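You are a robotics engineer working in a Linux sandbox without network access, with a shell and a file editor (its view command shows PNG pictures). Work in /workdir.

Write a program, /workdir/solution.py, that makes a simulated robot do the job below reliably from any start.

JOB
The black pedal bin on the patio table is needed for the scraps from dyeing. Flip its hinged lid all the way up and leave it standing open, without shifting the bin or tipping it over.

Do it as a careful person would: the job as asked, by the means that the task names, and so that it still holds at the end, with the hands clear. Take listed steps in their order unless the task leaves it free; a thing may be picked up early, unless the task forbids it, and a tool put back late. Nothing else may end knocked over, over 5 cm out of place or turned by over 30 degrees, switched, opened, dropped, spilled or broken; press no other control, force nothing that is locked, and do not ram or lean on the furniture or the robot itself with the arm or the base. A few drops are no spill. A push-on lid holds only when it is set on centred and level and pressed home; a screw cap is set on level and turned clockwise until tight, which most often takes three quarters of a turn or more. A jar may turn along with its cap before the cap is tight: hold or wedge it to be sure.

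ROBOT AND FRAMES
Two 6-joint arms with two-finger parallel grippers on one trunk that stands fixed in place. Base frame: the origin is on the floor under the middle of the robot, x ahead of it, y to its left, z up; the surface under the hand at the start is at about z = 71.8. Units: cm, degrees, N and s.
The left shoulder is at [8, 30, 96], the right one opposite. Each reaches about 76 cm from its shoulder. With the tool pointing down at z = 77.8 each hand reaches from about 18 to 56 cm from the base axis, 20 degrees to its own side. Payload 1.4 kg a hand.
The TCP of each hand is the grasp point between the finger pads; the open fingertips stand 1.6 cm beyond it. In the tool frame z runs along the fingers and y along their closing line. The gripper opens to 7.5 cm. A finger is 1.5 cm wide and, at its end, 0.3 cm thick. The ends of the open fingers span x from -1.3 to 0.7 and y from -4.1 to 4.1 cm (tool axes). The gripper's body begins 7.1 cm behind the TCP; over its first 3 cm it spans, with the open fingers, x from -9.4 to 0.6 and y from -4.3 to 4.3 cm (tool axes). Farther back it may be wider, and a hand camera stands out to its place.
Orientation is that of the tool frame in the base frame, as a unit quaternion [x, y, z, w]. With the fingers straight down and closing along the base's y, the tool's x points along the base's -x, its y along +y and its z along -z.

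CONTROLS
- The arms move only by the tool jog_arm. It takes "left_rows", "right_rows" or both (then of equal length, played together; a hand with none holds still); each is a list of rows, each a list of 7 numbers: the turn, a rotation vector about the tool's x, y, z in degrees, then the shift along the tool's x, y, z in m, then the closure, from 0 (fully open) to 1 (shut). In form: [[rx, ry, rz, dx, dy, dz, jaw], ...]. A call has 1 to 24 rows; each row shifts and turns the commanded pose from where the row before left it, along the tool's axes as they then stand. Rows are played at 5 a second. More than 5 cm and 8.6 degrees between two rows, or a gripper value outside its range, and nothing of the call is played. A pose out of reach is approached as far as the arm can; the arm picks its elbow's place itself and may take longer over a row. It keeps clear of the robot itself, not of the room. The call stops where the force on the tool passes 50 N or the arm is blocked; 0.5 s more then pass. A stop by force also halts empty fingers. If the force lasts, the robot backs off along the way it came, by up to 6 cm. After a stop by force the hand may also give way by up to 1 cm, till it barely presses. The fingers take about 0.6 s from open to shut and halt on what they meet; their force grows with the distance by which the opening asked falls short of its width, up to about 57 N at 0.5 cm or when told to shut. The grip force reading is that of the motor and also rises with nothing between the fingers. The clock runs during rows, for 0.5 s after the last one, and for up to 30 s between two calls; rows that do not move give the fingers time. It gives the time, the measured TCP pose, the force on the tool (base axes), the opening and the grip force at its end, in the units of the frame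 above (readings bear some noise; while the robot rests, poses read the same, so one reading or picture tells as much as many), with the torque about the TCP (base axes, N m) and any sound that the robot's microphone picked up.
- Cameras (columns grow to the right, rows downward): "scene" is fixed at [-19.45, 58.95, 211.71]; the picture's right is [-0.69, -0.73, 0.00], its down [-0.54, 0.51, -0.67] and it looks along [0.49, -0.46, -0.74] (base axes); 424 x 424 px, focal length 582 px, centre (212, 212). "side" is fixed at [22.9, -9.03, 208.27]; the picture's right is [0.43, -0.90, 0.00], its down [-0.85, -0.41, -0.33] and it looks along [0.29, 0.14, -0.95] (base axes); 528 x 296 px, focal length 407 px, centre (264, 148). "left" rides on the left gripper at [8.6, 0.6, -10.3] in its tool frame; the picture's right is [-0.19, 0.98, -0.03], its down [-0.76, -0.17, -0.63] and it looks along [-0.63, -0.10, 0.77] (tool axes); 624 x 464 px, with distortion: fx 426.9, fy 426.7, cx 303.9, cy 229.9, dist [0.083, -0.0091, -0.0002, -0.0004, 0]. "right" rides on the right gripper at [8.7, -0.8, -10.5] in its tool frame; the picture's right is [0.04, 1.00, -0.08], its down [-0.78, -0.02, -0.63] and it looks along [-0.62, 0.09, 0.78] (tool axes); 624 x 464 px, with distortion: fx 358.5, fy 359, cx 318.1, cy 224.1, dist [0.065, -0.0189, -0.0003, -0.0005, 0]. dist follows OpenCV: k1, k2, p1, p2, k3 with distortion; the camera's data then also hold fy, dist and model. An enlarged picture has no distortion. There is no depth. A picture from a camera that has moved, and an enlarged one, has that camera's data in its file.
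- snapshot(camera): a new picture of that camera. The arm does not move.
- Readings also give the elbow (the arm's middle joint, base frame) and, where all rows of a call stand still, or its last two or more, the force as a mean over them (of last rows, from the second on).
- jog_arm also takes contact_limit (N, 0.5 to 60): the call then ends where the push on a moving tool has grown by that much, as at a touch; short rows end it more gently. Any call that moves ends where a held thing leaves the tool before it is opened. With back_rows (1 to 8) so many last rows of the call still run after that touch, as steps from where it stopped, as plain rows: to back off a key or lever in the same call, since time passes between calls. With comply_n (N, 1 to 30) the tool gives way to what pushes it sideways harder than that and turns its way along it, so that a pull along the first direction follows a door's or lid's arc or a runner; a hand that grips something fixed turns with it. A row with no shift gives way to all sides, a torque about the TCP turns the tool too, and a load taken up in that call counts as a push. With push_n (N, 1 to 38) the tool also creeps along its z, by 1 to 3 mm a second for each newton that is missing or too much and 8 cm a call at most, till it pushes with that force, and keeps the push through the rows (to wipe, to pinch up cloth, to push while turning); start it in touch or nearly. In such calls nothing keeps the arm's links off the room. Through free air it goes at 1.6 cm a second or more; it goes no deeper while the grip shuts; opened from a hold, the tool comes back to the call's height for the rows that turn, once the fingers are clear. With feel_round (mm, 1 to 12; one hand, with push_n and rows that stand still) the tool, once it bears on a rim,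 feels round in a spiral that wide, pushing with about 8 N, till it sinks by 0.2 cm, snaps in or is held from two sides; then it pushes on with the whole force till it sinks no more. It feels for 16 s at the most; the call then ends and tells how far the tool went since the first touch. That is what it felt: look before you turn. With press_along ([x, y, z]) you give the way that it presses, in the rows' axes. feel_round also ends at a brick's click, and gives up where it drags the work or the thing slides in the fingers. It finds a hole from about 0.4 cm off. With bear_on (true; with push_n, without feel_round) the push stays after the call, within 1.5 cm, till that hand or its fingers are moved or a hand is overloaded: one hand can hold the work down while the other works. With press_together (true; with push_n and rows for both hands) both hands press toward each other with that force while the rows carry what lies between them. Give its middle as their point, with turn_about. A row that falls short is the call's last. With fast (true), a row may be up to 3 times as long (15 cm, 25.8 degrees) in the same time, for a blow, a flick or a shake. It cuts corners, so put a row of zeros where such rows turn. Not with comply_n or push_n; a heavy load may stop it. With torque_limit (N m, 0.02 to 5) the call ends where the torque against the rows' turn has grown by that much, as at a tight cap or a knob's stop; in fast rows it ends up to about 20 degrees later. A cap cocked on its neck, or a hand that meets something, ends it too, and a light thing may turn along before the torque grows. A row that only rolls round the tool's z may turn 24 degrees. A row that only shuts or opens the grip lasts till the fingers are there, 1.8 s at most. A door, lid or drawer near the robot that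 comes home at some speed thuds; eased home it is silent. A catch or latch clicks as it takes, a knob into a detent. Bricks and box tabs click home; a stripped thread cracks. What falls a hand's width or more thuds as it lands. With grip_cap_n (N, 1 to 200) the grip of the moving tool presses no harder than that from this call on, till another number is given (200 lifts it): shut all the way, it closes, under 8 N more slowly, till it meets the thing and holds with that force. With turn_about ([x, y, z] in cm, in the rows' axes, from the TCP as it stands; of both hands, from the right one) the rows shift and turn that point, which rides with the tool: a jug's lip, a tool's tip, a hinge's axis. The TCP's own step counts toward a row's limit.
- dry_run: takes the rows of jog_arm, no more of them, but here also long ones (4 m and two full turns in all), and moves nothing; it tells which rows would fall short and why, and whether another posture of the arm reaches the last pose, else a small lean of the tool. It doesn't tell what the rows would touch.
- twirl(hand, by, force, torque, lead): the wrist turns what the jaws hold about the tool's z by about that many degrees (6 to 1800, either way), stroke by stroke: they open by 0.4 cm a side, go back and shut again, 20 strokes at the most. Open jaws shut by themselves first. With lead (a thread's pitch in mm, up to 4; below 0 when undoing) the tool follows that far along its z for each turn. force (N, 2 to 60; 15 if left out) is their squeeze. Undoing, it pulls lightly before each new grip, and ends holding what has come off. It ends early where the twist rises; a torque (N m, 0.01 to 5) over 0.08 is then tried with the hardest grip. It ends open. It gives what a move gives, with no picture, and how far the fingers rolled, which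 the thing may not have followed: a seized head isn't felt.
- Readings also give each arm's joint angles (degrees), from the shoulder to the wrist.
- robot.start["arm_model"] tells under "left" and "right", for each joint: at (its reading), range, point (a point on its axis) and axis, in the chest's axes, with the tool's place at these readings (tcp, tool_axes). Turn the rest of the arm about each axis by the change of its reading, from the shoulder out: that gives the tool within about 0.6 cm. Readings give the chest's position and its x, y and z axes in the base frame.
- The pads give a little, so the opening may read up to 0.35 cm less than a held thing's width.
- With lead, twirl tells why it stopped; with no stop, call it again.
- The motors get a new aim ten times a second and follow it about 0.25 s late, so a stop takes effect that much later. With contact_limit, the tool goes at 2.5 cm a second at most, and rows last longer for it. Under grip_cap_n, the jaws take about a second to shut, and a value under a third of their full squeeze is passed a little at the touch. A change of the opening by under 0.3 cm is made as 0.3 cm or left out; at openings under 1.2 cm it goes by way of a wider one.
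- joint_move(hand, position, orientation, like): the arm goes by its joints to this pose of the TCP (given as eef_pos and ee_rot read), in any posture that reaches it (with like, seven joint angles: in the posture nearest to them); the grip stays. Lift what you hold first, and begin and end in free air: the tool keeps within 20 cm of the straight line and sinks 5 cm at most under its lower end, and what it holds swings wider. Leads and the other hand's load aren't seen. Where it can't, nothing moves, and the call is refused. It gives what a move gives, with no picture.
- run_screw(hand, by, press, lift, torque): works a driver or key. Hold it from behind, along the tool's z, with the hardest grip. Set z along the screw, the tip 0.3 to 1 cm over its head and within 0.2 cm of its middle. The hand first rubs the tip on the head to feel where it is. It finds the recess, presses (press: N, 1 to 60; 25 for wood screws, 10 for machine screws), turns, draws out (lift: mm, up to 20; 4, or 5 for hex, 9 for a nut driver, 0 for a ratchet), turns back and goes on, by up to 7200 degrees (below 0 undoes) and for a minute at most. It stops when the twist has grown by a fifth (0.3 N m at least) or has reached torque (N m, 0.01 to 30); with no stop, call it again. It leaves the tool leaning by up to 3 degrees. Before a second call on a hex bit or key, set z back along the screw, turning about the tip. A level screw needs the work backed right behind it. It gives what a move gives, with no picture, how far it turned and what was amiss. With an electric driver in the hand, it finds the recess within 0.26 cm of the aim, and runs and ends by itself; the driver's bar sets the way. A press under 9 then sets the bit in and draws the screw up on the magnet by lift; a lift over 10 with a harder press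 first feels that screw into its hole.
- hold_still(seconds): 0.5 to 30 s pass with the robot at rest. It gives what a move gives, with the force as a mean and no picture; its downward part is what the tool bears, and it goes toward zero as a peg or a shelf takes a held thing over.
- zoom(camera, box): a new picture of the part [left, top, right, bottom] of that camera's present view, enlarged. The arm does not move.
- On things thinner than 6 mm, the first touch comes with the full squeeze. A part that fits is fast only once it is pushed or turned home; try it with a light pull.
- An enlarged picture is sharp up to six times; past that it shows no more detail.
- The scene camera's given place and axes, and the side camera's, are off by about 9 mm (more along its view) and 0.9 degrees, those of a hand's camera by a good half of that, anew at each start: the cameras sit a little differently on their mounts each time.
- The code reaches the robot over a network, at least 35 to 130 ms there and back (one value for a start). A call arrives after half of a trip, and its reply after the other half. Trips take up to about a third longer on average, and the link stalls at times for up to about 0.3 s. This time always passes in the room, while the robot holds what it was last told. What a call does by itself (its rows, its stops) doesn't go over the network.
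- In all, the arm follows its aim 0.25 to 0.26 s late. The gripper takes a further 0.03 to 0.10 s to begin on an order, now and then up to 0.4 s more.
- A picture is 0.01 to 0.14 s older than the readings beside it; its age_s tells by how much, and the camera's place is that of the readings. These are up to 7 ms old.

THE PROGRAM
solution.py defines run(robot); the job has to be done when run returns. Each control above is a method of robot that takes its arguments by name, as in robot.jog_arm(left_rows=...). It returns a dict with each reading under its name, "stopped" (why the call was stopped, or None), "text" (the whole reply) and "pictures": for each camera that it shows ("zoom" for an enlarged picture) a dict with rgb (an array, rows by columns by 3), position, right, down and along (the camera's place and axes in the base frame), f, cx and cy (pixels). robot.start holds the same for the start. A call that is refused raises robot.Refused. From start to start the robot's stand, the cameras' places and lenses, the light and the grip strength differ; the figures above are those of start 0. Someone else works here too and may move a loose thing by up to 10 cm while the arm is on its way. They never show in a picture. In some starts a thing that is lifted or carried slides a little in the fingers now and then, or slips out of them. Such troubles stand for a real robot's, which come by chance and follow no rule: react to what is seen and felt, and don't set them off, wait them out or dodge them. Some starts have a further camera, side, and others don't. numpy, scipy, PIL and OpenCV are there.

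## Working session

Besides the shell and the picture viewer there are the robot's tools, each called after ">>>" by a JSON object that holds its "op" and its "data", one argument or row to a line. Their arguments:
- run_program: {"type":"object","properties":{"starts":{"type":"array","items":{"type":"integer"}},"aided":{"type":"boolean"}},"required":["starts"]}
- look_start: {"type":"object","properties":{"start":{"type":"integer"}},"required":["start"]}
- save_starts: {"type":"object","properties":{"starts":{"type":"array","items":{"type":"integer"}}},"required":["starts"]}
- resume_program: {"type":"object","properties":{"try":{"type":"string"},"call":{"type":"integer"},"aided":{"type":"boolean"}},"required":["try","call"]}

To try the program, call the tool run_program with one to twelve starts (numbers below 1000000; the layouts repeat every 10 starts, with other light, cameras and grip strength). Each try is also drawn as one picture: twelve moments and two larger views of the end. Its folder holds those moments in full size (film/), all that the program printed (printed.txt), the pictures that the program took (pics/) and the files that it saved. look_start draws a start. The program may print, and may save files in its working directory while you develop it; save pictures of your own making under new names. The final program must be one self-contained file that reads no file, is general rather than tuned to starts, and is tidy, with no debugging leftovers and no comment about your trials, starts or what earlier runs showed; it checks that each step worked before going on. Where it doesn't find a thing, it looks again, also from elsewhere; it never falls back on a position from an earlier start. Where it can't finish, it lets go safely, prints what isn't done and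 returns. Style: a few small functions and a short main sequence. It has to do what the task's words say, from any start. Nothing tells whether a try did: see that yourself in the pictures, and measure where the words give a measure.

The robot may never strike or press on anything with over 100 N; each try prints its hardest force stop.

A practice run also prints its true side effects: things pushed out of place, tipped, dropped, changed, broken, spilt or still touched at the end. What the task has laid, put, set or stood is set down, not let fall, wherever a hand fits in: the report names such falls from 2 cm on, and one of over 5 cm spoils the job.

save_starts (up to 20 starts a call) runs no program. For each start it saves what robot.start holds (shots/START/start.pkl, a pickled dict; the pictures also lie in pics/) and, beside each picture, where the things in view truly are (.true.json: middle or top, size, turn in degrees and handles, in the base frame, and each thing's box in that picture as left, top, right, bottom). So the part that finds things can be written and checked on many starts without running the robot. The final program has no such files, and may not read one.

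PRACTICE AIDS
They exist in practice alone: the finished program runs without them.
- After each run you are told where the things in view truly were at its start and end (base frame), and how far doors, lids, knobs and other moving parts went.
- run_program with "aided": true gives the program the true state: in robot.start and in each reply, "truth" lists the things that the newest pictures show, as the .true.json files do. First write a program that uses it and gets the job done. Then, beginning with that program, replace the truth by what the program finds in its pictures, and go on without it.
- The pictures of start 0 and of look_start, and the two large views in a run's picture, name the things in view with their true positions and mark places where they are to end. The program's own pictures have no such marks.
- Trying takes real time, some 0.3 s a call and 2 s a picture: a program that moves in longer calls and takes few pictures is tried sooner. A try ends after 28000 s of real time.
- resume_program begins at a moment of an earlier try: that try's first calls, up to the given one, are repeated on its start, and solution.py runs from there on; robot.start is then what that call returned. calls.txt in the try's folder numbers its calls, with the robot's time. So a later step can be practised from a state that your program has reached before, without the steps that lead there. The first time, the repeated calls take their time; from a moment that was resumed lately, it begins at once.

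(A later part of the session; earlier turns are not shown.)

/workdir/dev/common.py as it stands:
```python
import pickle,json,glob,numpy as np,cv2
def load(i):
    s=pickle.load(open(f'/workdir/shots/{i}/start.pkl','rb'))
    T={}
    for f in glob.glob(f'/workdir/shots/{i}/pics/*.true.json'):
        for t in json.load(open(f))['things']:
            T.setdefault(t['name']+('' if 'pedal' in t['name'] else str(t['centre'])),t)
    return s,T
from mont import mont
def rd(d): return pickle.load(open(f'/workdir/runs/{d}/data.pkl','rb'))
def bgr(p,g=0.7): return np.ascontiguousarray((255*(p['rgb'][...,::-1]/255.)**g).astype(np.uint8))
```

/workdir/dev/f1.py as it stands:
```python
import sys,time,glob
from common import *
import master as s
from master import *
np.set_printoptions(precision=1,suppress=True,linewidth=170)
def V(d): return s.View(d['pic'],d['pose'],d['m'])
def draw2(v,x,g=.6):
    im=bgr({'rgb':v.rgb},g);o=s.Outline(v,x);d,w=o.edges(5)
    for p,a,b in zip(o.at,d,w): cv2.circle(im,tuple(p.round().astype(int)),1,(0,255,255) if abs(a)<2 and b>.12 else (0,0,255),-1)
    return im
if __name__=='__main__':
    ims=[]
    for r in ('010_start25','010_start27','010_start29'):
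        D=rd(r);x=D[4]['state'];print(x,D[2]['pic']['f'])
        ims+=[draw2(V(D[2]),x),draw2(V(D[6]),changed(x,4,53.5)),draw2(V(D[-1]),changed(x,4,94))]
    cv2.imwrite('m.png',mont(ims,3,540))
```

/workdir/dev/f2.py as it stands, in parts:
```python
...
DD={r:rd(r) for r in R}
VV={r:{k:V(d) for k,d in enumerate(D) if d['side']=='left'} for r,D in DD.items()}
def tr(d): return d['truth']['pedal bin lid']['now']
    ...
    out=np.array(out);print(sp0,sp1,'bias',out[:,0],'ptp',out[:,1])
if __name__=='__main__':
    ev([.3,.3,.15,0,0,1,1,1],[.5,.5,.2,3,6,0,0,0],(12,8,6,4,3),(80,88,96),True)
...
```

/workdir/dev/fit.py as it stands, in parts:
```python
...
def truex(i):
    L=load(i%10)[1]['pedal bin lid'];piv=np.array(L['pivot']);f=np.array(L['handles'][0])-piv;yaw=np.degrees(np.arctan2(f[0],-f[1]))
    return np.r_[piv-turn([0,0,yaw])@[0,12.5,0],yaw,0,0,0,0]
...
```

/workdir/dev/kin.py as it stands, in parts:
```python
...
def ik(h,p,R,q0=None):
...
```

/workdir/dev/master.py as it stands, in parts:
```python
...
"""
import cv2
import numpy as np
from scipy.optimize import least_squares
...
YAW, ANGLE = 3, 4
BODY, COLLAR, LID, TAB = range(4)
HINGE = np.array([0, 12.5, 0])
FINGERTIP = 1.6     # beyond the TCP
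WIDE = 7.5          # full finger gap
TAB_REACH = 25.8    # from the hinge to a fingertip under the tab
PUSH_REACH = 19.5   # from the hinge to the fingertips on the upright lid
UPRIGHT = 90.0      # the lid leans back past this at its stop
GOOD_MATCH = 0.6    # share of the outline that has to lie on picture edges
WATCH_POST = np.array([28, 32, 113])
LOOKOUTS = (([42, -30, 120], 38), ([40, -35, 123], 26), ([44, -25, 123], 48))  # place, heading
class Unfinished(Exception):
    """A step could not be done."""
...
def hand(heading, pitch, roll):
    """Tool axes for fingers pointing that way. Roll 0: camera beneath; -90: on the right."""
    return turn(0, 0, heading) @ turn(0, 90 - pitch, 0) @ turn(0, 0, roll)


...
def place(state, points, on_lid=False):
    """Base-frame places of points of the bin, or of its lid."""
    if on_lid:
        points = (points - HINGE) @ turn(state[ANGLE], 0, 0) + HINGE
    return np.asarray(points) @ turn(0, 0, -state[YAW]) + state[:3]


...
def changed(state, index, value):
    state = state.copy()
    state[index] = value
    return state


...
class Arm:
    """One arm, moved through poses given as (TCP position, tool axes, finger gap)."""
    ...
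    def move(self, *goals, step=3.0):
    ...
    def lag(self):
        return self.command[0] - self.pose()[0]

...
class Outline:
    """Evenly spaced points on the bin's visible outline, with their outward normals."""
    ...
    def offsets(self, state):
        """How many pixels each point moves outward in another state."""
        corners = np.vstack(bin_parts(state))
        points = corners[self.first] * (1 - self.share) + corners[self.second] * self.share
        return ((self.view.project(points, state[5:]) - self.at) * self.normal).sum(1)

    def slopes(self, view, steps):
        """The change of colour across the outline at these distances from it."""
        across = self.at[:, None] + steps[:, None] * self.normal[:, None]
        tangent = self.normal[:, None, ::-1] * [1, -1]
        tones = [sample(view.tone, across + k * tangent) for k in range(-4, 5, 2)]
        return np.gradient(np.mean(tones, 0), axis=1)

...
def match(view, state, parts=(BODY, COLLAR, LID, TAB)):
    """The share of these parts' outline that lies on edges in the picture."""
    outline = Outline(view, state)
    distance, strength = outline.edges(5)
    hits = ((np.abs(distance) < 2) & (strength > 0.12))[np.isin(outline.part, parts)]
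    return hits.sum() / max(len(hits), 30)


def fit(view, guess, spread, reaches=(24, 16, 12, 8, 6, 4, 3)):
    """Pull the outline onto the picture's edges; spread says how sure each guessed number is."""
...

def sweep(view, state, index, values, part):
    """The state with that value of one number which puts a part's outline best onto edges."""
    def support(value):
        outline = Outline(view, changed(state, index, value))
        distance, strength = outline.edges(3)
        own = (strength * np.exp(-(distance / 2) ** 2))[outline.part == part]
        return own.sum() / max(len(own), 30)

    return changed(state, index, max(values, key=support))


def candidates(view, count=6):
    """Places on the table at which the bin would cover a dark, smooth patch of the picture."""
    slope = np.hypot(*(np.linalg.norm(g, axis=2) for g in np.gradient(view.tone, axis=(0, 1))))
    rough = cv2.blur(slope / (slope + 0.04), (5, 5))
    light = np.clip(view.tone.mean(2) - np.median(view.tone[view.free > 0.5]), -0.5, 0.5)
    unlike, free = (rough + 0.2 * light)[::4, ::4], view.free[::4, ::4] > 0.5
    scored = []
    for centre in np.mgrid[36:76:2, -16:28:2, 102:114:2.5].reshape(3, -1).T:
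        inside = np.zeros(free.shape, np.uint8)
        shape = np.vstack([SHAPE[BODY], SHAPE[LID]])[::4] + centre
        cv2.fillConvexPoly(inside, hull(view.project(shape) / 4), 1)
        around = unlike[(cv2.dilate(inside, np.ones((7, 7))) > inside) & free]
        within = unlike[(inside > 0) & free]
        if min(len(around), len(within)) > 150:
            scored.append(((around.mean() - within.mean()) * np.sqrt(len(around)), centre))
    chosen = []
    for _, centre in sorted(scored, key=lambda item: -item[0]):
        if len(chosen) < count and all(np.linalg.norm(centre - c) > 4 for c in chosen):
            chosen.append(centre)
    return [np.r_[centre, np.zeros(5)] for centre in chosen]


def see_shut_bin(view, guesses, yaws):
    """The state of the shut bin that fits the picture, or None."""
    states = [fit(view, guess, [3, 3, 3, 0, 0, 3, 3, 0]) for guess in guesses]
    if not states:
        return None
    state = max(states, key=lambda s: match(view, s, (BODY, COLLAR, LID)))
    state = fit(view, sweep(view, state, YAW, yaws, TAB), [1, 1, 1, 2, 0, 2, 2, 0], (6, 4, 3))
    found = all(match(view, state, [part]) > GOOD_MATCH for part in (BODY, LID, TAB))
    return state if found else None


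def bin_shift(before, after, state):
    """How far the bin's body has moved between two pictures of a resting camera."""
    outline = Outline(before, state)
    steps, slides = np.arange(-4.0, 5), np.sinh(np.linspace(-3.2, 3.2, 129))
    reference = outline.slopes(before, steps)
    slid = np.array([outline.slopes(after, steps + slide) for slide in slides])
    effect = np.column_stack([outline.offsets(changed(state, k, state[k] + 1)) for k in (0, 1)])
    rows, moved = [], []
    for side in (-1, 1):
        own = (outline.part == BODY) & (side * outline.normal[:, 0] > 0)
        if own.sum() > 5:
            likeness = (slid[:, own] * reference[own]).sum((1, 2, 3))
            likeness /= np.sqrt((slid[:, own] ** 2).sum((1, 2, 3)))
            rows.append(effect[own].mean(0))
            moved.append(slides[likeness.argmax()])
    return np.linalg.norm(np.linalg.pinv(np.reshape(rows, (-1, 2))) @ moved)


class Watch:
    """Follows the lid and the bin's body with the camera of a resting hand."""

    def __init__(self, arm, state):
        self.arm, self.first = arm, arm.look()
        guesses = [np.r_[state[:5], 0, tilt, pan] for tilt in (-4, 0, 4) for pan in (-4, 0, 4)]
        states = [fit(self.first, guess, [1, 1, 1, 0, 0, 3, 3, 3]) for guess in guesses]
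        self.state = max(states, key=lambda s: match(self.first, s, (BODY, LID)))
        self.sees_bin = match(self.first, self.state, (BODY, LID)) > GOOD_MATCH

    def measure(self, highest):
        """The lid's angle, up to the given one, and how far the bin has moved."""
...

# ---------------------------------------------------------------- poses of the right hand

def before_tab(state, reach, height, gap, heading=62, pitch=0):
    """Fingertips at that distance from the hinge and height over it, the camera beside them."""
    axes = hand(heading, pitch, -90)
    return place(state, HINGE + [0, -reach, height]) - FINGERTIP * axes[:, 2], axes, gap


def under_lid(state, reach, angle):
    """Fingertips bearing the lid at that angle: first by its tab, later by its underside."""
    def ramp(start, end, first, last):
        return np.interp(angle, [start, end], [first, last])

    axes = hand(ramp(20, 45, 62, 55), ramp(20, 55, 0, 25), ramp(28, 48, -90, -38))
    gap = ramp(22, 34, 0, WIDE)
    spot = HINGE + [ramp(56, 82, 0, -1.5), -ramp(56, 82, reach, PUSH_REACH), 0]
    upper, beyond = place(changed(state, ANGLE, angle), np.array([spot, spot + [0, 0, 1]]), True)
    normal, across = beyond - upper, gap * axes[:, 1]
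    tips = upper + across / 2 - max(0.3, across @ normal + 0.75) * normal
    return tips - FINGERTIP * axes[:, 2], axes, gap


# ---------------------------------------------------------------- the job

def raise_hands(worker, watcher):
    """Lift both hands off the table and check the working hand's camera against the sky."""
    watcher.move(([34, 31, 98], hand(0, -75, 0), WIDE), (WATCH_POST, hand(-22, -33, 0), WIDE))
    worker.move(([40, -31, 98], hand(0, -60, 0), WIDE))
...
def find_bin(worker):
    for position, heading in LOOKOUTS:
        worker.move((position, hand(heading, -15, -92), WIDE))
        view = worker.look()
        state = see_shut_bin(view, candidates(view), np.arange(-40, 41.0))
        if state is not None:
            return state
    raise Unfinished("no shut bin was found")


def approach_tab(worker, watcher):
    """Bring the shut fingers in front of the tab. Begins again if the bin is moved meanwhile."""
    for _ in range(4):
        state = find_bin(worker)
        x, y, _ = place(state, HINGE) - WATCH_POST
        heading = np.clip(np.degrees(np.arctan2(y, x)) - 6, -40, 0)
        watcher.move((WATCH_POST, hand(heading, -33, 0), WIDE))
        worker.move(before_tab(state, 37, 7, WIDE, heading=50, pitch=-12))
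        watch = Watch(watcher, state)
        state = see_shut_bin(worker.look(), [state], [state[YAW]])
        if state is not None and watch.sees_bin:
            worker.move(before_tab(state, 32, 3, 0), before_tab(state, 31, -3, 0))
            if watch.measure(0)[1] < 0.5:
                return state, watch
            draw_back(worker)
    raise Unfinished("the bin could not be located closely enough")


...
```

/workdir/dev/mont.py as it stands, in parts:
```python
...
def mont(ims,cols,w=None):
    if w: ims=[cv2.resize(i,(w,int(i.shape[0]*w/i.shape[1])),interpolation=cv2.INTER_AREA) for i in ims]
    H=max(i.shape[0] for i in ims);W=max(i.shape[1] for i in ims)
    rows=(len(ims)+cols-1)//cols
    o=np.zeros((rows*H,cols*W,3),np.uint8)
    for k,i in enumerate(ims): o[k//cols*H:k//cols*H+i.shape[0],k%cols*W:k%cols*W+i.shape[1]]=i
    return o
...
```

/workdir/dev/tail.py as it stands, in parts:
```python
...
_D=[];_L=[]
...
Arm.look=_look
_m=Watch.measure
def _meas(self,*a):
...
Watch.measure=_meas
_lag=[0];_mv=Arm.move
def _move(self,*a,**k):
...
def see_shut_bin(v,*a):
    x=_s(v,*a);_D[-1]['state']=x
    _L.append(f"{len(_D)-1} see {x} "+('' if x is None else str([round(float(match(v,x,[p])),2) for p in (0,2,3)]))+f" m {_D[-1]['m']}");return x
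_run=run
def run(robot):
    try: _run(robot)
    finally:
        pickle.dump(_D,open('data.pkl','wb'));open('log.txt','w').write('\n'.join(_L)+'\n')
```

View /workdir/dev/m.png

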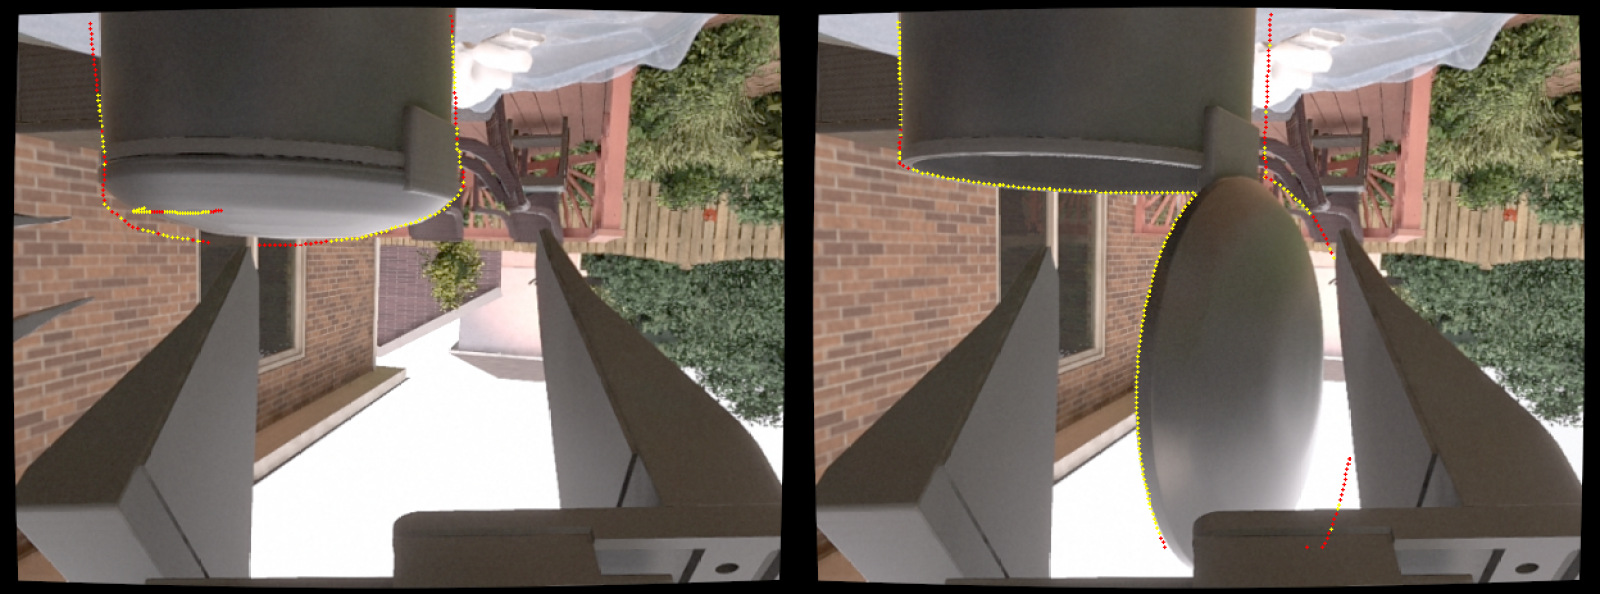

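```bash
cd /workdir/dev; cat > f4.py <<'E'
from f2 import *
import itertools,sys
def best(v,gs,sp,reaches=(24,16,12,8,6,4,3)):
    return max((fit(v,g,sp,reaches) for g in gs),key=lambda q:match(v,q,(BODY,COLLAR,LID)))
def ev(sp0,sp1):
    print(sp0,sp1)
    for r,D in DD.items():
        v=VV[r][2];x=D[1]['state'];t=time.time()
        y=best(v,[np.r_[x[:5],e] for e in itertools.product((-3.5,0,3.5),repeat=3)],sp0);t=time.time()-t
        e=[];ms=[]
        for k in list(VV[r])[::-2]:
            if tr(D[k])>75:
                w=VV[r][k];z=best(w,[changed(y,4,a) for a in (78,84,90,96)],sp1,(12,8,6,4,3))
                e.append(z[4]-tr(D[k]));ms.append(match(w,z,[LID]))
        print(r,y-truex(int(r[9:])),'%.2f'%match(v,y,(BODY,LID)),np.array(e),'%.2f %.1fs'%(min(ms),t))
np.set_printoptions(precision=1)
if __name__=='__main__':
  if sys.argv[1]=='a': ev([.3,.3,.15,0,0,1,1,1],[.5,.5,.5,3,6,1,1,0])
  else: ev([.5,.5,.3,0,0,2,2,2],[.5,.5,.5,3,6,1,1,0])
E
export OMP_NUM_THREADS=1 OPENBLAS_NUM_THREADS=1; python3 f4.py a > a.txt & python3 f4.py b > b.txt; wait; cat a.txt b.txt
```

```text
[0.3, 0.3, 0.15, 0, 0, 1, 1, 1] [0.5, 0.5, 0.5, 3, 6, 1, 1, 0]
009_start28 [ 0.7  0.9 -0.8 -0.4  0.  -0.2  4.3  1.9] 0.96 [0.7 0.8 0.6 0.7 0.7 0.7 0.6] 0.70 2.8s
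010_start20 [ 0.8 -0.7  0.9  0.6  0.  -0.3 -1.9 -1.6] 0.92 [ 1.2  1.2  1.1 -1.6  0.4 -1.1] 0.73 3.0s
010_start21 [ 0.1 -0.5  1.6 -0.2  0.  -1.9 -0.4  0.1] 0.96 [0.7 0.8 0.7 0.7 0.7 0.7] 0.75 2.7s
010_start22 [ 1.5 -0.  -0.4 -1.   0.   0.8 -4.   2.2] 0.93 [1.  0.9 0.8 1.1 1.  0.8] 0.83 2.8s
010_start23 [0.3 0.3 0.7 1.2 0.  0.3 0.4 1.3] 0.99 [0.5 0.5 0.5 0.5 0.5 0.5] 0.84 2.8s
010_start24 [ 0.8  0.2  0.1 -0.5  0.  -4.  -3.6  4.5] 0.89 [0.5 0.5 0.4 0.6 0.1 0.4] 0.94 2.7s
010_start25 [ 1.   0.5 -0.2 -0.9  0.   2.4 -3.   1.2] 0.86 [0.4 0.3 0.2 0.4 0.4 0.3] 0.86 2.8s
010_start26 [ 0.1  0.8  0.3 -0.8  0.  -1.4  3.2  1.2] 0.90 [-0.  -0.2 -0.1 -0.  -0.2  0.1] 0.91 2.9s
010_start27 [ 0.1 -0.5  0.2  1.1  0.  -3.3  2.6 -0.1] 0.85 [-2.2 -1.7 -2.5 -0.7 -0.5 -0.8] 0.53 2.8s
010_start29 [ 1.1 -0.7  0.6 -1.5  0.   1.8 -1.9  0.6] 0.84 [1.2 1.  0.9 1.1 1.2 1.2 1.2] 0.74 2.8s
[0.5, 0.5, 0.3, 0, 0, 2, 2, 2] [0.5, 0.5, 0.5, 3, 6, 1, 1, 0]
009_start28 [ 0.7  0.9 -0.5 -0.4  0.  -0.5  4.   1.8] 0.95 [0.7 0.8 0.4 0.7 0.7 0.7 0.6] 0.72 2.6s
010_start20 [ 0.8 -0.7  0.7  0.6  0.  -0.1 -1.7 -1.5] 0.92 [ 1.2  1.2  1.   0.   0.4 -1.2] 0.73 2.5s
010_start21 [-0.6 -0.8  1.3 -0.2  0.  -1.6 -0.1 -1. ] 0.95 [0.6 0.7 0.6 0.7 0.7 0.7] 0.75 2.4s
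010_start22 [ 1.4 -0.  -0.5 -1.   0.   0.8 -3.9  2.1] 0.93 [1.  0.9 0.8 1.1 1.  0.8] 0.83 2.8s
010_start23 [0.2 0.3 0.7 1.2 0.  0.3 0.5 1.3] 0.99 [0.5 0.5 0.5 0.5 0.5 0.5] 0.84 2.7s
010_start24 [ 0.8 -0.   0.2 -0.5  0.  -4.4 -3.5  4.2] 0.90 [0.6 0.5 0.4 0.6 0.6 0.4] 0.93 2.8s
010_start25 [ 0.6  0.  -0.4 -0.9  0.   2.7 -2.8  0.2] 0.84 [0.3 0.3 0.1 0.3 0.3 0.3] 0.85 2.9s
010_start26 [ 0.   0.7  0.3 -0.8  0.  -1.3  3.1  1.1] 0.91 [-0.  -0.2 -0.1 -0.  -0.2  0. ] 0.90 2.9s
010_start27 [ 0.4 -0.3 -0.1  1.1  0.  -3.3  3.2  0.7] 0.84 [ 3.2 -1.8 -2.5 -0.7 -0.5  0.1] 0.53 3.2s
010_start29 [ 1.4 -0.5  0.7 -1.5  0.   1.7 -1.9  1.2] 0.83 [ 1.2  1.   0.9  1.1  1.2  1.2 -0.4] 0.74 3.1s
```

```bash
cd /workdir/dev; cat > f5.py <<'E'
from f4 import *
ims=[]
for r,ks in (('010_start27',(-1,-5)),('010_start20',(-7,-1))):
    D=DD[r];v=VV[r][2];x=D[1]['state']
    y=best(v,[np.r_[x[:5],e] for e in itertools.product((-3.5,0,3.5),repeat=3)],[.3,.3,.15,0,0,1,1,1])
    for k in ks:
        w=V(D[k]);z=best(w,[changed(y,4,a) for a in (78,84,90,96)],[.5,.5,.5,3,6,1,1,0],(12,8,6,4,3));print(z-truex(int(r[9:])),tr(D[k]))
        ims.append(draw2(w,z,.8))
cv2.imwrite('m.png',mont(ims,2,700))
E
python3 f5.py
```

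```text
[ 0.1 -0.9  0.3  2.9 91.8 -4.4  2.9 -0.1] 94.0
[ 0.2 -0.9  0.3  2.6 90.4 -4.3  2.9 -0.1] 92.9
[ 0.6 -0.5 -0.3 -1.9 86.5  0.8 -0.9 -1.6] 88.1
[ 0.6 -0.6  0.3 -1.6 95.2  0.1 -1.1 -1.6] 94.0
```

View /workdir/dev/m.png

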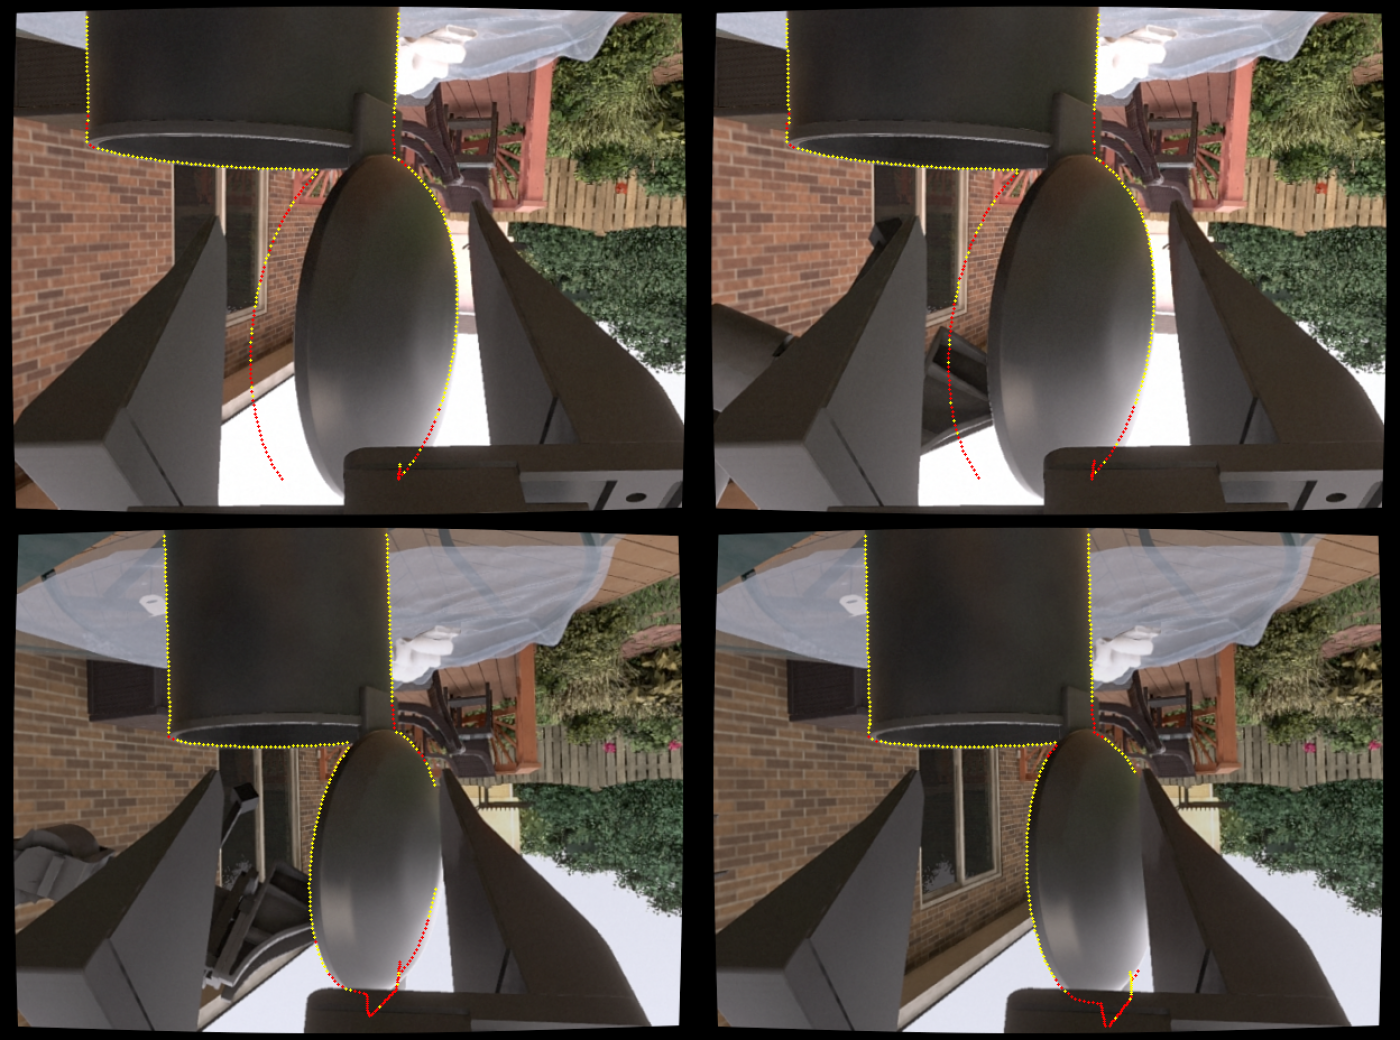

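```bash
cd /workdir; python3 - <<'E'
s=open('dev/master.py').read()
s=s.replace('import cv2\n','from itertools import product\n\nimport cv2\n',1)
s=s.replace("UPRIGHT = 90.0      # the lid leans back past this at its stop","UPRIGHT = 90.0      # the lid leans back past this at its stop")
a=s.index('def sweep'); b=s.index('def candidates')
s=s[:a]+'''def best_fit(view, guesses, spread):
    states = [fit(view, guess, spread) for guess in guesses]
    return max(states, key=lambda state: match(view, state, (BODY, COLLAR, LID)), default=None)


def tab_support(view, state):
    outline = Outline(view, state)
    distance, strength = outline.edges(3)
    support = (strength * np.exp(-(distance / 2) ** 2))[outline.part == TAB]
    return support.sum() / max(len(support), 30)


'''+s[b:]
a=s.index('def see_shut_bin'); b=s.index('# ---------------------------------------------------------------- poses')
s=s[:a]+'''def see_shut_bin(view, guesses, yaws):
    """The state of the shut bin that fits the picture, or None."""
    state = best_fit(view, guesses, [3, 3, 3, 0, 0, 3, 3, 0])
    if state is None:
        return None
    state = max((changed(state, YAW, yaw) for yaw in yaws), key=lambda s: tab_support(view, s))
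    state = fit(view, state, [1, 1, 1, 2, 0, 2, 2, 0], (6, 4, 3))
    found = all(match(view, state, [part]) > GOOD_MATCH for part in (BODY, LID, TAB))
    return state if found else None


class Watch:
    """Compares what a resting hand's camera sees with its first picture of the shut bin."""

    def __init__(self, arm, state):
        self.arm = arm
        self.first = self.latest = arm.look()
        guesses = [np.r_[state[:5], error] for error in product((-3.5, 0, 3.5), repeat=3)]
        self.state = best_fit(self.first, guesses, [0.4, 0.4, 0.2, 0, 0, 1.5, 1.5, 1.5])
        self.outline = Outline(self.first, self.state)
        self.sees_bin = match(self.first, self.state, (BODY, LID)) > GOOD_MATCH

    def look(self):
        self.latest = self.arm.look()
        return self

    def slide(self, points):
        """How many pixels these outline points have slid outward, and how alike they look."""
        steps, slides = np.arange(-6.0, 4), np.sinh(np.linspace(-3.6, 3.6, 145))
        before = self.outline.slopes(self.first, steps)[points].ravel()
        now = np.array([self.outline.slopes(self.latest, steps + s)[points].ravel() for s in slides])
        likeness = now @ before / (np.linalg.norm(now, axis=1) * np.linalg.norm(before) + 1e-9)
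        return slides[likeness.argmax()], likeness.max()

    def lid_is_shut(self):
        return self.slide(self.outline.part == LID)[1] > 0.7

    def bin_shift(self):
        """How far the body has moved, from its two upright edges."""
        outline, state = self.outline, self.state
        per_cm = np.column_stack([outline.offsets(changed(state, k, state[k] + 1)) for k in (0, 1)])
        edges = [(outline.part == BODY) & (side * outline.normal[:, 0] > 0) for side in (-1, 1)]
        edges = [edge for edge in edges if edge.sum() > 5]
        slides, likeness = np.reshape([self.slide(edge) for edge in edges], (-1, 2)).T
        if not edges or likeness.max() < 0.5:
            return np.inf
        return np.linalg.norm(np.linalg.pinv([per_cm[edge].mean(0) for edge in edges]) @ slides)

    def raised_angle(self):
        """The angle of a lid that is roughly upright."""
        guesses = [changed(self.state, [YAW, ANGLE], [self.state[YAW] + yaw, angle])
                   for yaw, angle in product((-6, -2, 2), (80, 88, 96))]
        return best_fit(self.latest, guesses, [0.4, 0.4, 0.4, 3, 6, 0.7, 0.7, 0])[ANGLE]


'''+s[b:]
open('dev/master.py','w').write(s)
E
cd dev; cat > f6.py <<'E'
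from f1 import *
import sys
class A:
    def look(s): return V(s.d)
def tr(d): return d['truth'].get('pedal bin lid',{}).get('now',np.nan)
np.set_printoptions(precision=2)
for r in sys.argv[1:]:
    D=rd(r);a=A();a.d=D[2];w=Watch(a,D[1]['state']);o=[];e=[];sh=[];ms=[]
    for d in D[4:]:
        if d['side']!='left': continue
        a.d=d;w.look();o.append(w.slide(w.outline.part==LID)[1]);sh.append(w.bin_shift())
        if tr(d)>86: e.append(round(w.raised_angle()-tr(d),1))
    print(r,'%.2f'%match(w.first,w.state,(BODY,LID)),'like',np.array(o[:4]),'shift',np.array([max(sh[:-4])]+sh[-4:]),'err',np.array(e))
E
export OMP_NUM_THREADS=1 OPENBLAS_NUM_THREADS=1; python3 f6.py 009_start28 010_start2{0,1,2,3} > a.txt & python3 f6.py 010_start2{4,5,6,7,9} > b.txt; wait; cat a.txt b.txt
```

```text
009_start28 0.95 like [ 0.99  0.01 -0.04  0.06] shift [0.   0.   0.02 0.22 0.22] err [0.6 0.6 0.6 0.4 0.6 0.7 0.5 0.6]
010_start20 0.92 like [ 1.   -0.06  0.01  0.15] shift [0.02 0.01 0.01 0.11 0.11] err [-1.3  0.6  1.2  1.1  0.8  1.2  1.3  1.2]
010_start21 0.95 like [0.99 0.03 0.04 0.07] shift [0.01 0.01 0.01 0.1  0.09] err [0.8 0.7 0.7 0.7 0.7 0.8 0.7 0.7]
010_start22 0.93 like [ 1.   -0.05  0.1   0.18] shift [0.01 0.   0.06 0.33 0.3 ] err [0.9 1.1 0.9 0.9 0.7 1.  1.1 1. ]
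010_start23 0.99 like [1.   0.03 0.   0.1 ] shift [0.01 0.   0.   0.05 0.04] err [0.5 0.5 0.6 0.5 0.6 0.6 0.5 0.5]
010_start24 0.88 like [1.   0.04 0.14 0.23] shift [0.01 0.   0.05 0.16 0.16] err [0.6 0.6 0.6 0.5 0.4 0.6 0.6 0.6 0.6]
010_start25 0.86 like [1.   0.05 0.2  0.19] shift [0.01 0.01 0.01 0.1  0.09] err [ 0.3  0.4  0.3  0.2 -0.   0.3  0.3  0.4]
010_start26 0.90 like [1.   0.07 0.08 0.16] shift [0.01 0.01 0.03 0.08 0.08] err [ 0.  -0.1  0.  -0.2 -0.2 -0.2 -0.2 -0. ]
010_start27 0.85 like [1.   0.02 0.08 1.  ] shift [0.01 0.01 0.03 0.08 0.09] err [-0.6 -0.6 -0.8 -0.6 -0.6 -0.6 -0.6 -0.7 -0.3]
010_start29 0.87 like [1.   0.04 0.09 0.13] shift [0.01 0.03 0.3  0.64 0.64] err [1.2 1.3 1.1 1.1 1.  1.  1.  1.1 1.2]
```

```bash
cd /workdir; for f in runs/010*/log.txt; do grep measure $f | sed -n '1,4p' | sed 's/.*lag//' | tr '\n' ' '; echo; done; grep -rhi -o ".\{60\}out of reach.\{100\}\|.\{60\}fell short.\{100\}" runs/00[234]*/*.txt | head -3; cd dev; cat > k2.py <<'E'
from kin import *
from master import *
for x in (42,50,60,68):
  for y in (-9,-4,1,12,17,22):
    s=np.r_[x,y,107,np.zeros(5)]
    P=[before_tab(s,37,7,0,50,-12),before_tab(s,31,-3,0)]+[under_lid(s,25.8,a) for a in (0,30,56,84,98)]
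    print(x,y,np.array([ik('right',p[0],p[1])[1] for p in P]),ik('right',*P[0][:2])[0])
E
python3 k2.py
```

```text
 [-0.   0.1 -0.7]  [-0.1  0.3  0.6]  [-0.3  0.3  1.2]  [ 0.1  0.6 -0.8] 
 [-0.   0.  -0.5]  [-0.1  0.3  0.2]  [-0.   0.2  0.8]  [-0.   0.6 -0.4] 
 [-0.   0.1 -0.5]  [-0.1  0.3  0.9]  [0.1 0.  1. ]  [ 0.2  0.7 -0.8] 
 [ 0.1  0.1 -0.5]  [-0.2  0.2  0.5]  [-0.2  0.3  1.2]  [ 0.   0.6 -0.6] 
 [ 0.2  0.1 -0.7]  [-0.2  0.5  0.9]  [-0.1  0.3  0.7]  [ 0.1  0.8 -0.8] 
 [ 0.1  0.  -0.8]  [-0.   0.3  1. ]  [-0.   0.1  0.8]  [ 0.2  0.6 -1. ] 
 [ 0.1  0.2 -0.7]  [-0.1  0.4  0.7]  [-0.1  0.3  0.9]  [ 0.1  0.7 -0.9] 
 [-0.  -0.  -0.7]  [-0.2  0.4  1.2]  [-0.3  0.2  1.2]  [-0.1 -0.  -0.4] 
 [-0.   0.1 -0.5]  [-0.2  0.5  0.5]  [0.1 0.  0.6]  [ 0.   0.6 -0.6] 
42 -9 [2.4 0.  0.  0.  0.  0.  0. ] [ -31.5  -20.4  125.6   14.4   14.2 -118. ]
42 -4 [0.8 0.  0.  0.  0.  0.  0. ] [ -22.7  -24.2  125.5   18.8   21.3 -118. ]
42 1 [0. 0. 0. 0. 0. 0. 0.] [ -11.6  -27.9  128.3   13.6   30.7 -111. ]
42 12 [0. 0. 0. 0. 0. 0. 0.] [ 17.5 -27.5 130.9   0.8  58.3 -97.5]
42 17 [0. 0. 0. 0. 0. 0. 0.] [ 28.9 -22.9 128.6  -2.9  69.3 -94.6]
42 22 [0. 0. 0. 0. 0. 0. 0.] [ 38.2 -16.4 124.6  -6.   78.5 -92.5]
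50 -9 [1.2 0.  0.  0.  0.  0.  0. ] [ -25.2   -3.5  110.7   12.9   19.1 -118. ]
50 -4 [0. 0. 0. 0. 0. 0. 0.] [ -17.7   -6.6  112.2   13.7   25.1 -116.9]
50 1 [0. 0. 0. 0. 0. 0. 0.] [  -8.4   -9.9  116.9    5.1   33.5 -108.7]
50 12 [0. 0. 0. 0. 0. 0. 0.] [ 12.9  -9.5 118.6  -4.2  53.8 -98.9]
50 17 [0. 0. 0. 0. 0. 0. 0.] [ 21.8  -6.2 116.2  -6.4  62.5 -96.4]
50 22 [0.  0.  0.  0.  0.  0.  1.7] [ 29.7  -1.5 112.   -7.7  70.2 -94.4]
60 -9 [0.2 0.  0.  0.  0.  0.  0. ] [ -20.    17.6   85.6   17.    23.3 -118. ]
60 -4 [0. 0. 0. 0. 0. 0. 0.] [ -13.4   13.9   91.3   10.1   29.  -112.5]
60 1 [0. 0. 0. 0. 0. 0. 0.] [  -6.3   11.6   95.4    4.    35.5 -107.3]
60 12 [0. 0. 0. 0. 0. 0. 0.] [   9.7   11.9   96.5   -2.8   50.7 -100. ]
60 17 [0.  0.  0.  0.  0.  0.1 3.2] [ 16.6  14.4  93.8  -3.9  57.4 -97.8]
60 22 [0.  0.  0.  0.  0.  3.6 6.8] [ 23.1  18.1  89.3  -4.   63.7 -96. ]
68 -9 [0. 0. 0. 0. 0. 0. 0.] [ -16.9   37.1   56.9   24.4   25.9 -116. ]
68 -4 [0. 0. 0. 0. 0. 0. 0.] [ -11.2   32.6   65.4   15.8   31.  -110.7]
68 1 [0. 0. 0. 0. 0. 0. 0.] [  -5.2   30.1   70.1   10.2   36.5 -106.7]
68 12 [0.  0.  0.  0.  0.  2.3 5.1] [   8.    30.3   71.1    4.5   49.2 -100.6]
68 17 [0.  0.  0.  0.  1.6 5.3 8.2] [ 13.9  32.7  67.8   4.3  54.8 -98.6]
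68 22 [ 0.   0.   0.   0.   4.3  8.6 11.6] [ 19.5  36.6  61.8   5.5  60.2 -97. ]
```

```bash
cd /workdir; python3 - <<'E'
s=open('dev/master.py').read()
s=s.replace('from itertools import product\n','from functools import partial\nfrom itertools import product\n',1)
s=s.replace("UPRIGHT = 90.0      # the lid leans back past this at its stop","UPRIGHT = 90.0      # at its stop the lid leans back a few degrees past this")
s=s.replace('''        """The angle of a lid that is roughly upright."""''','''        """The lid's angle if it is roughly upright, else 0."""''')
s=s.replace('''        return best_fit(self.latest, guesses, [0.4, 0.4, 0.4, 3, 6, 0.7, 0.7, 0])[ANGLE]
''','''        state = best_fit(self.latest, guesses, [0.4, 0.4, 0.4, 3, 6, 0.7, 0.7, 0])
        return state[ANGLE] if match(self.latest, state, [LID]) > GOOD_MATCH else 0
''')
a=s.index('def under_lid'); b=s.index('# ---------------------------------------------------------------- the job')
s=s[:a]+'''def under_lid(state, reach, angle):
    """Fingertips bearing the lid at that angle, by its tab and later by its underside.

    At angles below 0 they are beneath the tab of the shut lid.
    """
    def ramp(start, end, first, last):
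        return np.interp(angle, [start, end], [first, last])

    axes = hand(ramp(20, 45, 62, 55), ramp(20, 55, 0, 25), ramp(28, 48, -90, -38))
    gap = ramp(22, 34, 0, WIDE)
    spot = HINGE + [ramp(56, 82, 0, -1.5), -ramp(56, 82, reach, PUSH_REACH), ramp(-6, 0, -2.7, 0)]
    lid = changed(state, ANGLE, max(angle, 0))
    upper, beyond = place(lid, np.array([spot, spot + [0, 0, 1]]), on_lid=True)
    normal, across = beyond - upper, gap * axes[:, 1]
    tips = upper + across / 2 - max(0.3, across @ normal + 0.75) * normal
    return tips - FINGERTIP * axes[:, 2], axes, gap


'''+s[b:]
a=s.index('def approach_tab')
s=s[:a]+'''def reach_under_tab(worker, watcher, reach):
    """Put the fingertips beneath the tab, looking anew if the bin is moved meanwhile.

    Returns the watch on the bin and the hand's path, which gives a pose for each lid angle.
    """
    for _ in range(4):
        state = find_bin(worker)
        x, y, _ = place(state, HINGE) - WATCH_POST
        heading = np.clip(np.degrees(np.arctan2(y, x)) - 4, -40, 0)
        watcher.move((WATCH_POST, hand(heading, -33, 0), WIDE))
        worker.move(before_tab(state, 37, 7, WIDE, heading=50, pitch=-12))
        watch = Watch(watcher, state)
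        state = see_shut_bin(worker.look(), [state], [state[YAW]])
        if state is None or not watch.sees_bin:
            continue
        path = partial(under_lid, state, reach)
        for pose in (before_tab(state, 32, 3, 0), before_tab(state, 31, -3, 0), path(-6)):
            worker.move(pose, step=1)
            if watch.look().bin_shift() > 0.5:
                draw_back(worker)
                break
        else:
            return watch, path
    raise Unfinished("the bin could not be located closely enough")


def lift_lid(worker, watch, path):
    """Raise the lid almost upright. False if it does not come along or the bin moves."""
    for low, high in ((0, 24), (26, 56), (58, 84)):
        worker.move(*map(path, range(low, high + 1, 2)), step=1.2)
        if watch.look().lid_is_shut() or watch.bin_shift() > 1:
            return False
    return True


def ease_to_stop(worker, watch, path):
    """Push the lid on by degrees till it turns no farther or the bin begins to give."""
    angle, resting = 0, watch.bin_shift()
    for aim in range(87, 110):
        worker.move(path(aim), step=0.3)
        previous, angle = angle, watch.look().raised_angle()
        stalled = UPRIGHT + 2.5 < angle < previous + 0.3
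        if stalled or watch.bin_shift() - resting > (0.07 if angle > UPRIGHT else 0.4):
            return


def draw_back(worker):
    position, axes, gap = worker.command
    worker.move((position - 8 * axes[:, 2], axes, gap), step=1.5)


def let_go(worker, watch, path):
    """Take the hand away. A lid that still rests on the fingers is lowered first."""
    angle = min(range(-6, 81, 2), key=lambda a: np.linalg.norm(path(a)[0] - worker.pose()[0]))
    worker.move(path(angle), step=0.5)
    if watch.look().bin_shift() < 3 and not watch.lid_is_shut() and watch.raised_angle() < 87:
        worker.move(*map(path, range(angle, -7, -2)), step=1.2)
    draw_back(worker)
    worker.move(lookout(*LOOKOUTS[0]))


def open_lid(worker, watcher):
    """Open the lid, reaching deeper after each miss. Returns the watch with its final look."""
    for reach in (TAB_REACH, TAB_REACH - 0.7, TAB_REACH - 1.4):
        watch, path = reach_under_tab(worker, watcher, reach)
        try:
            if lift_lid(worker, watch, path):
                ease_to_stop(worker, watch, path)
        finally:
            let_go(worker, watch, path)
        if watch.look().raised_angle():
            return watch
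    raise Unfinished("the lid did not come up and stay")


def run(robot):
    worker, watcher = Arm(robot, "right"), Arm(robot, "left")
    try:
        raise_hands(worker, watcher)
        watch = open_lid(worker, watcher)
        angle, shift = watch.raised_angle(), watch.bin_shift()
        verdict = "Done" if angle > UPRIGHT and shift < 1 else "Not fully done"
        print(f"{verdict}: the lid stands at {angle:.1f} degrees, the bin moved {shift:.2f} cm.")
    except (Unfinished, robot.Refused) as trouble:
        print(f"Not done, the lid was not left standing at its stop: {trouble}")
'''
s=s.replace('''def before_tab(''','''def lookout(position, heading):
    return position, hand(heading, -15, -92), WIDE


def before_tab(''',1)
s=s.replace("worker.move((position, hand(heading, -15, -92), WIDE))","worker.move(lookout(position, heading))")
open('dev/master.py','w').write(s)
t=open('dev/tail.py').read()
a=t.index('_m=Watch.measure');b=t.index('_lag=[0]')
t=t[:a]+'''def _wrap(n,f):
    o=getattr(Watch,n)
    def g(self):
        r=o(self);T=_D[-1]['truth'].get('pedal bin lid',{}).get('now');_L.append(f(r,T));return r
    setattr(Watch,n,g)
_wrap('raised_angle',lambda r,T:f"{r:.1f}"+(f"({T})" if T is not None else ''))
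_wrap('bin_shift',lambda r,T:f"s{r:.2f}" if r>.025 else '.')
_wrap('lid_is_shut',lambda r,T:'SHUT' if r else 'up')
'''+t[b:]
t=t.replace('''f"{len(_D)-1} see {x} "+('' if x is None else str([round(float(match(v,x,[p])),2) for p in (0,2,3)]))+f" m {_D[-1]['m']}"''','''"see"+('NONE' if x is None else '%.2f'%min(match(v,x,[p]) for p in (0,2,3)))+('' if _D[-1]['m'].any() else 'NOCAL')''').replace("'\\n'.join(_L)","' '.join(_L)")
open('dev/tail.py','w').write(t)
E
cat dev/master.py dev/tail.py > solution.py; cat >> solution.py <<'E'
_ru=reach_under_tab;_n=[0]
def reach_under_tab(a,b,r):
    _n[0]+=1;_W[:]=[a]
    return _ru(a,b,29 if _n[0]==1 else 25.8)
_W=[];_run2=run
def run(robot):
    _run2(robot);a=_W[0]
    for roll in (-110,-80):
        a.move(([42,-30,120],hand(38,-15,roll),7.5));print({k:v for k,v in a.reading.items() if 'left' not in k and 'right' not in k and k not in('truth','text','chest axes')},a.reading['text'][:260],'...',a.reading['text'][-200:])
        print(np.degrees(Rotation.from_matrix(a.command[1].T@a.pose()[1]).as_rotvec()),a.lag())
E
python3 -c "import solution"
```

```text
(no output)
```

>>> {"op": "run_program", "data": {
  "starts": [27],
  "aided": true
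}}

```text
start 27: the program ran to its end; ended at 92 s after 66 calls; force stops 0; side effects: none; picture: runs/011_start27/film.png
truly, at the start (base frame, cm): pedal bin lid middle [50.7, 10.9, 108.4], turned to -0.0 degrees (shut 0.0, open 94.0); yellow nozzle cap middle [40.4, 47.7, 83.7], turned -78.0 degrees; yellow dye bottle middle [40.4, 47.7, 77.5], turned -78.0 degrees; large white rubber band middle [29.7, 41.4, 72.1], its own corners [[27.1, 43.5, 72.1], [29.8, 38.3, 72.1], [32.7, 39.5, 72.1], [29.5, 44.4, 72.1]], 100% lying open; pedal bin middle [50.7, 11.0, 89.3], turned 2.0 degrees; purple nozzle cap middle [50.8, 54.9, 83.7], turned -4.0 degrees; large white rubber band middle [27.2, 49.0, 72.1], its own corners [[24.6, 46.9, 72.1], [30.4, 47.8, 72.1], [28.8, 51.3, 72.1], [24.7, 50.6, 72.1]], 100% lying open; large white rubber band middle [35.4, 53.0, 72.1], its own corners [[34.7, 56.2, 72.1], [32.3, 51.6, 72.1], [35.6, 50.0, 72.1], [39.0, 54.4, 72.1]], 100% lying open; purple dye bottle middle [50.8, 54.9, 77.5], turned -4.0 degrees; pedal middle [51.2, -3.9, 75.9], turned to -0.0 degrees (shut 0.0, open 6.0); funnel middle [30.3, 64.4, 78.3], turned 12.0 degrees; white nozzle cap middle [41.0, 67.9, 83.7], turned -86.0 degrees; torn card hang tab middle [73.4, -37.8, 73.0], its own corners [[70.7, -34.1, 72.5], [69.9, -39.9, 72.5], [76.5, -43.1, 72.3], [77.6, -35.5, 72.3]], 100% lying open; empty squeeze bottle middle [41.0, 67.9, 77.5], turned -86.0 degrees; pink nozzle cap middle [83.3, -38.2, 83.7], turned -88.0 degrees
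truly, at the end (base frame, cm): pedal bin lid middle [50.1, 25.8, 119.4], turned to 94.0 degrees (shut 0.0, open 94.0); yellow nozzle cap middle [40.4, 47.7, 83.7], turned -78.0 degrees; yellow dye bottle middle [40.4, 47.7, 77.5], turned -78.0 degrees; large white rubber band middle [29.7, 41.4, 72.1], its own corners [[27.1, 43.5, 72.1], [29.8, 38.3, 72.1], [32.7, 39.5, 72.1], [29.5, 44.4, 72.1]], 100% lying open; purple nozzle cap middle [50.8, 54.9, 83.7], turned -4.0 degrees; large white rubber band middle [27.2, 49.0, 72.1], its own corners [[24.6, 46.9, 72.1], [30.4, 47.8, 72.1], [28.8, 51.3, 72.1], [24.7, 50.6, 72.1]], 100% lying open; pedal bin middle [50.7, 11.0, 89.3], turned 2.0 degrees
truly, parts that move: pedal bin lid turns from 0 (shut) to 94 (open) degrees: -0 at the start, -0 to 94 on the way, 94 at the end; pedal turns from 0 (shut) to 6 (open) degrees: -0 at the start, -0 to -0 on the way, -0 at the end
Done: the lid stands at 93.7 degrees, the bin moved 0.01 cm.
{'stopped': None, 'time': 90.2, 'chest position': [-0.04, 0.01, 96.0], 'pictures': {}} time: 90.2
left_eef_pos: [28.14, 32.06, 112.79]
left_ee_rot: [0.176, 0.863, -0.096, 0.464]
left_force: [0.8, -1.7, -2.0]
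left_wrist_torque: [0.02, -0.01, 0.02]
left_finger_gap: 7.5
left_finger_force: 0.0
left_joint angles: [-29.5, -34.8, 0.0, 106.5, 65.7, 48.4 ... der); short by 0.1 cm and 4.0 degrees)
right joints allow a turn about the tool's z of: [240.0, 0.0]
chest position: [-0.04, 0.01, 96.0]
chest axes: [[1.0, 0.0, 0.0], [0.0, 1.0, 0.0], [0.0, 0.0, 1.0]]
[ 0.5  0.6 11.5] [-0.3 -0.3  0.2]
{'stopped': None, 'time': 91.8, 'chest position': [-0.04, 0.01, 96.0], 'pictures': {}} time: 91.8
left_eef_pos: [28.14, 32.06, 112.79]
left_ee_rot: [0.176, 0.863, -0.096, 0.464]
left_force: [0.3, -1.5, -1.9]
left_wrist_torque: [0.04, 0.03, 0.04]
left_finger_gap: 7.5
left_finger_force: 0.1
left_joint angles: [-29.5, -34.8, 0.0, 106.5, 65.7, 48.4, ... 
right_elbow: [-2.51, -27.61, 120.1]
right joints allow a turn about the tool's z of: [210.0, -30.0]
chest position: [-0.04, 0.01, 96.0]
chest axes: [[1.0, 0.0, 0.0], [0.0, 1.0, 0.0], [0.0, 0.0, 1.0]]
[ 1.3  0.4 10.2] [-0.2 -0.3  0.1]
```

```bash
cd /workdir; cat $(ls -d runs/*_start27 | tail -1)/log.txt
```

```text
see0.73 see0.98 . . . SHUT . SHUT 0.0(-0.0) see0.89 see0.93 . . . up . up . up . . 85.5(85.8) . 86.1(86.6) . 87.5(87.9) . 88.2(88.7) . 89.3(89.6) . 90.6(90.8) . 91.6(91.8) . 93.8(94.0) . 93.4(94.0) . up 93.8(94.0) 93.7(94.0) 93.7(94.0) .
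```

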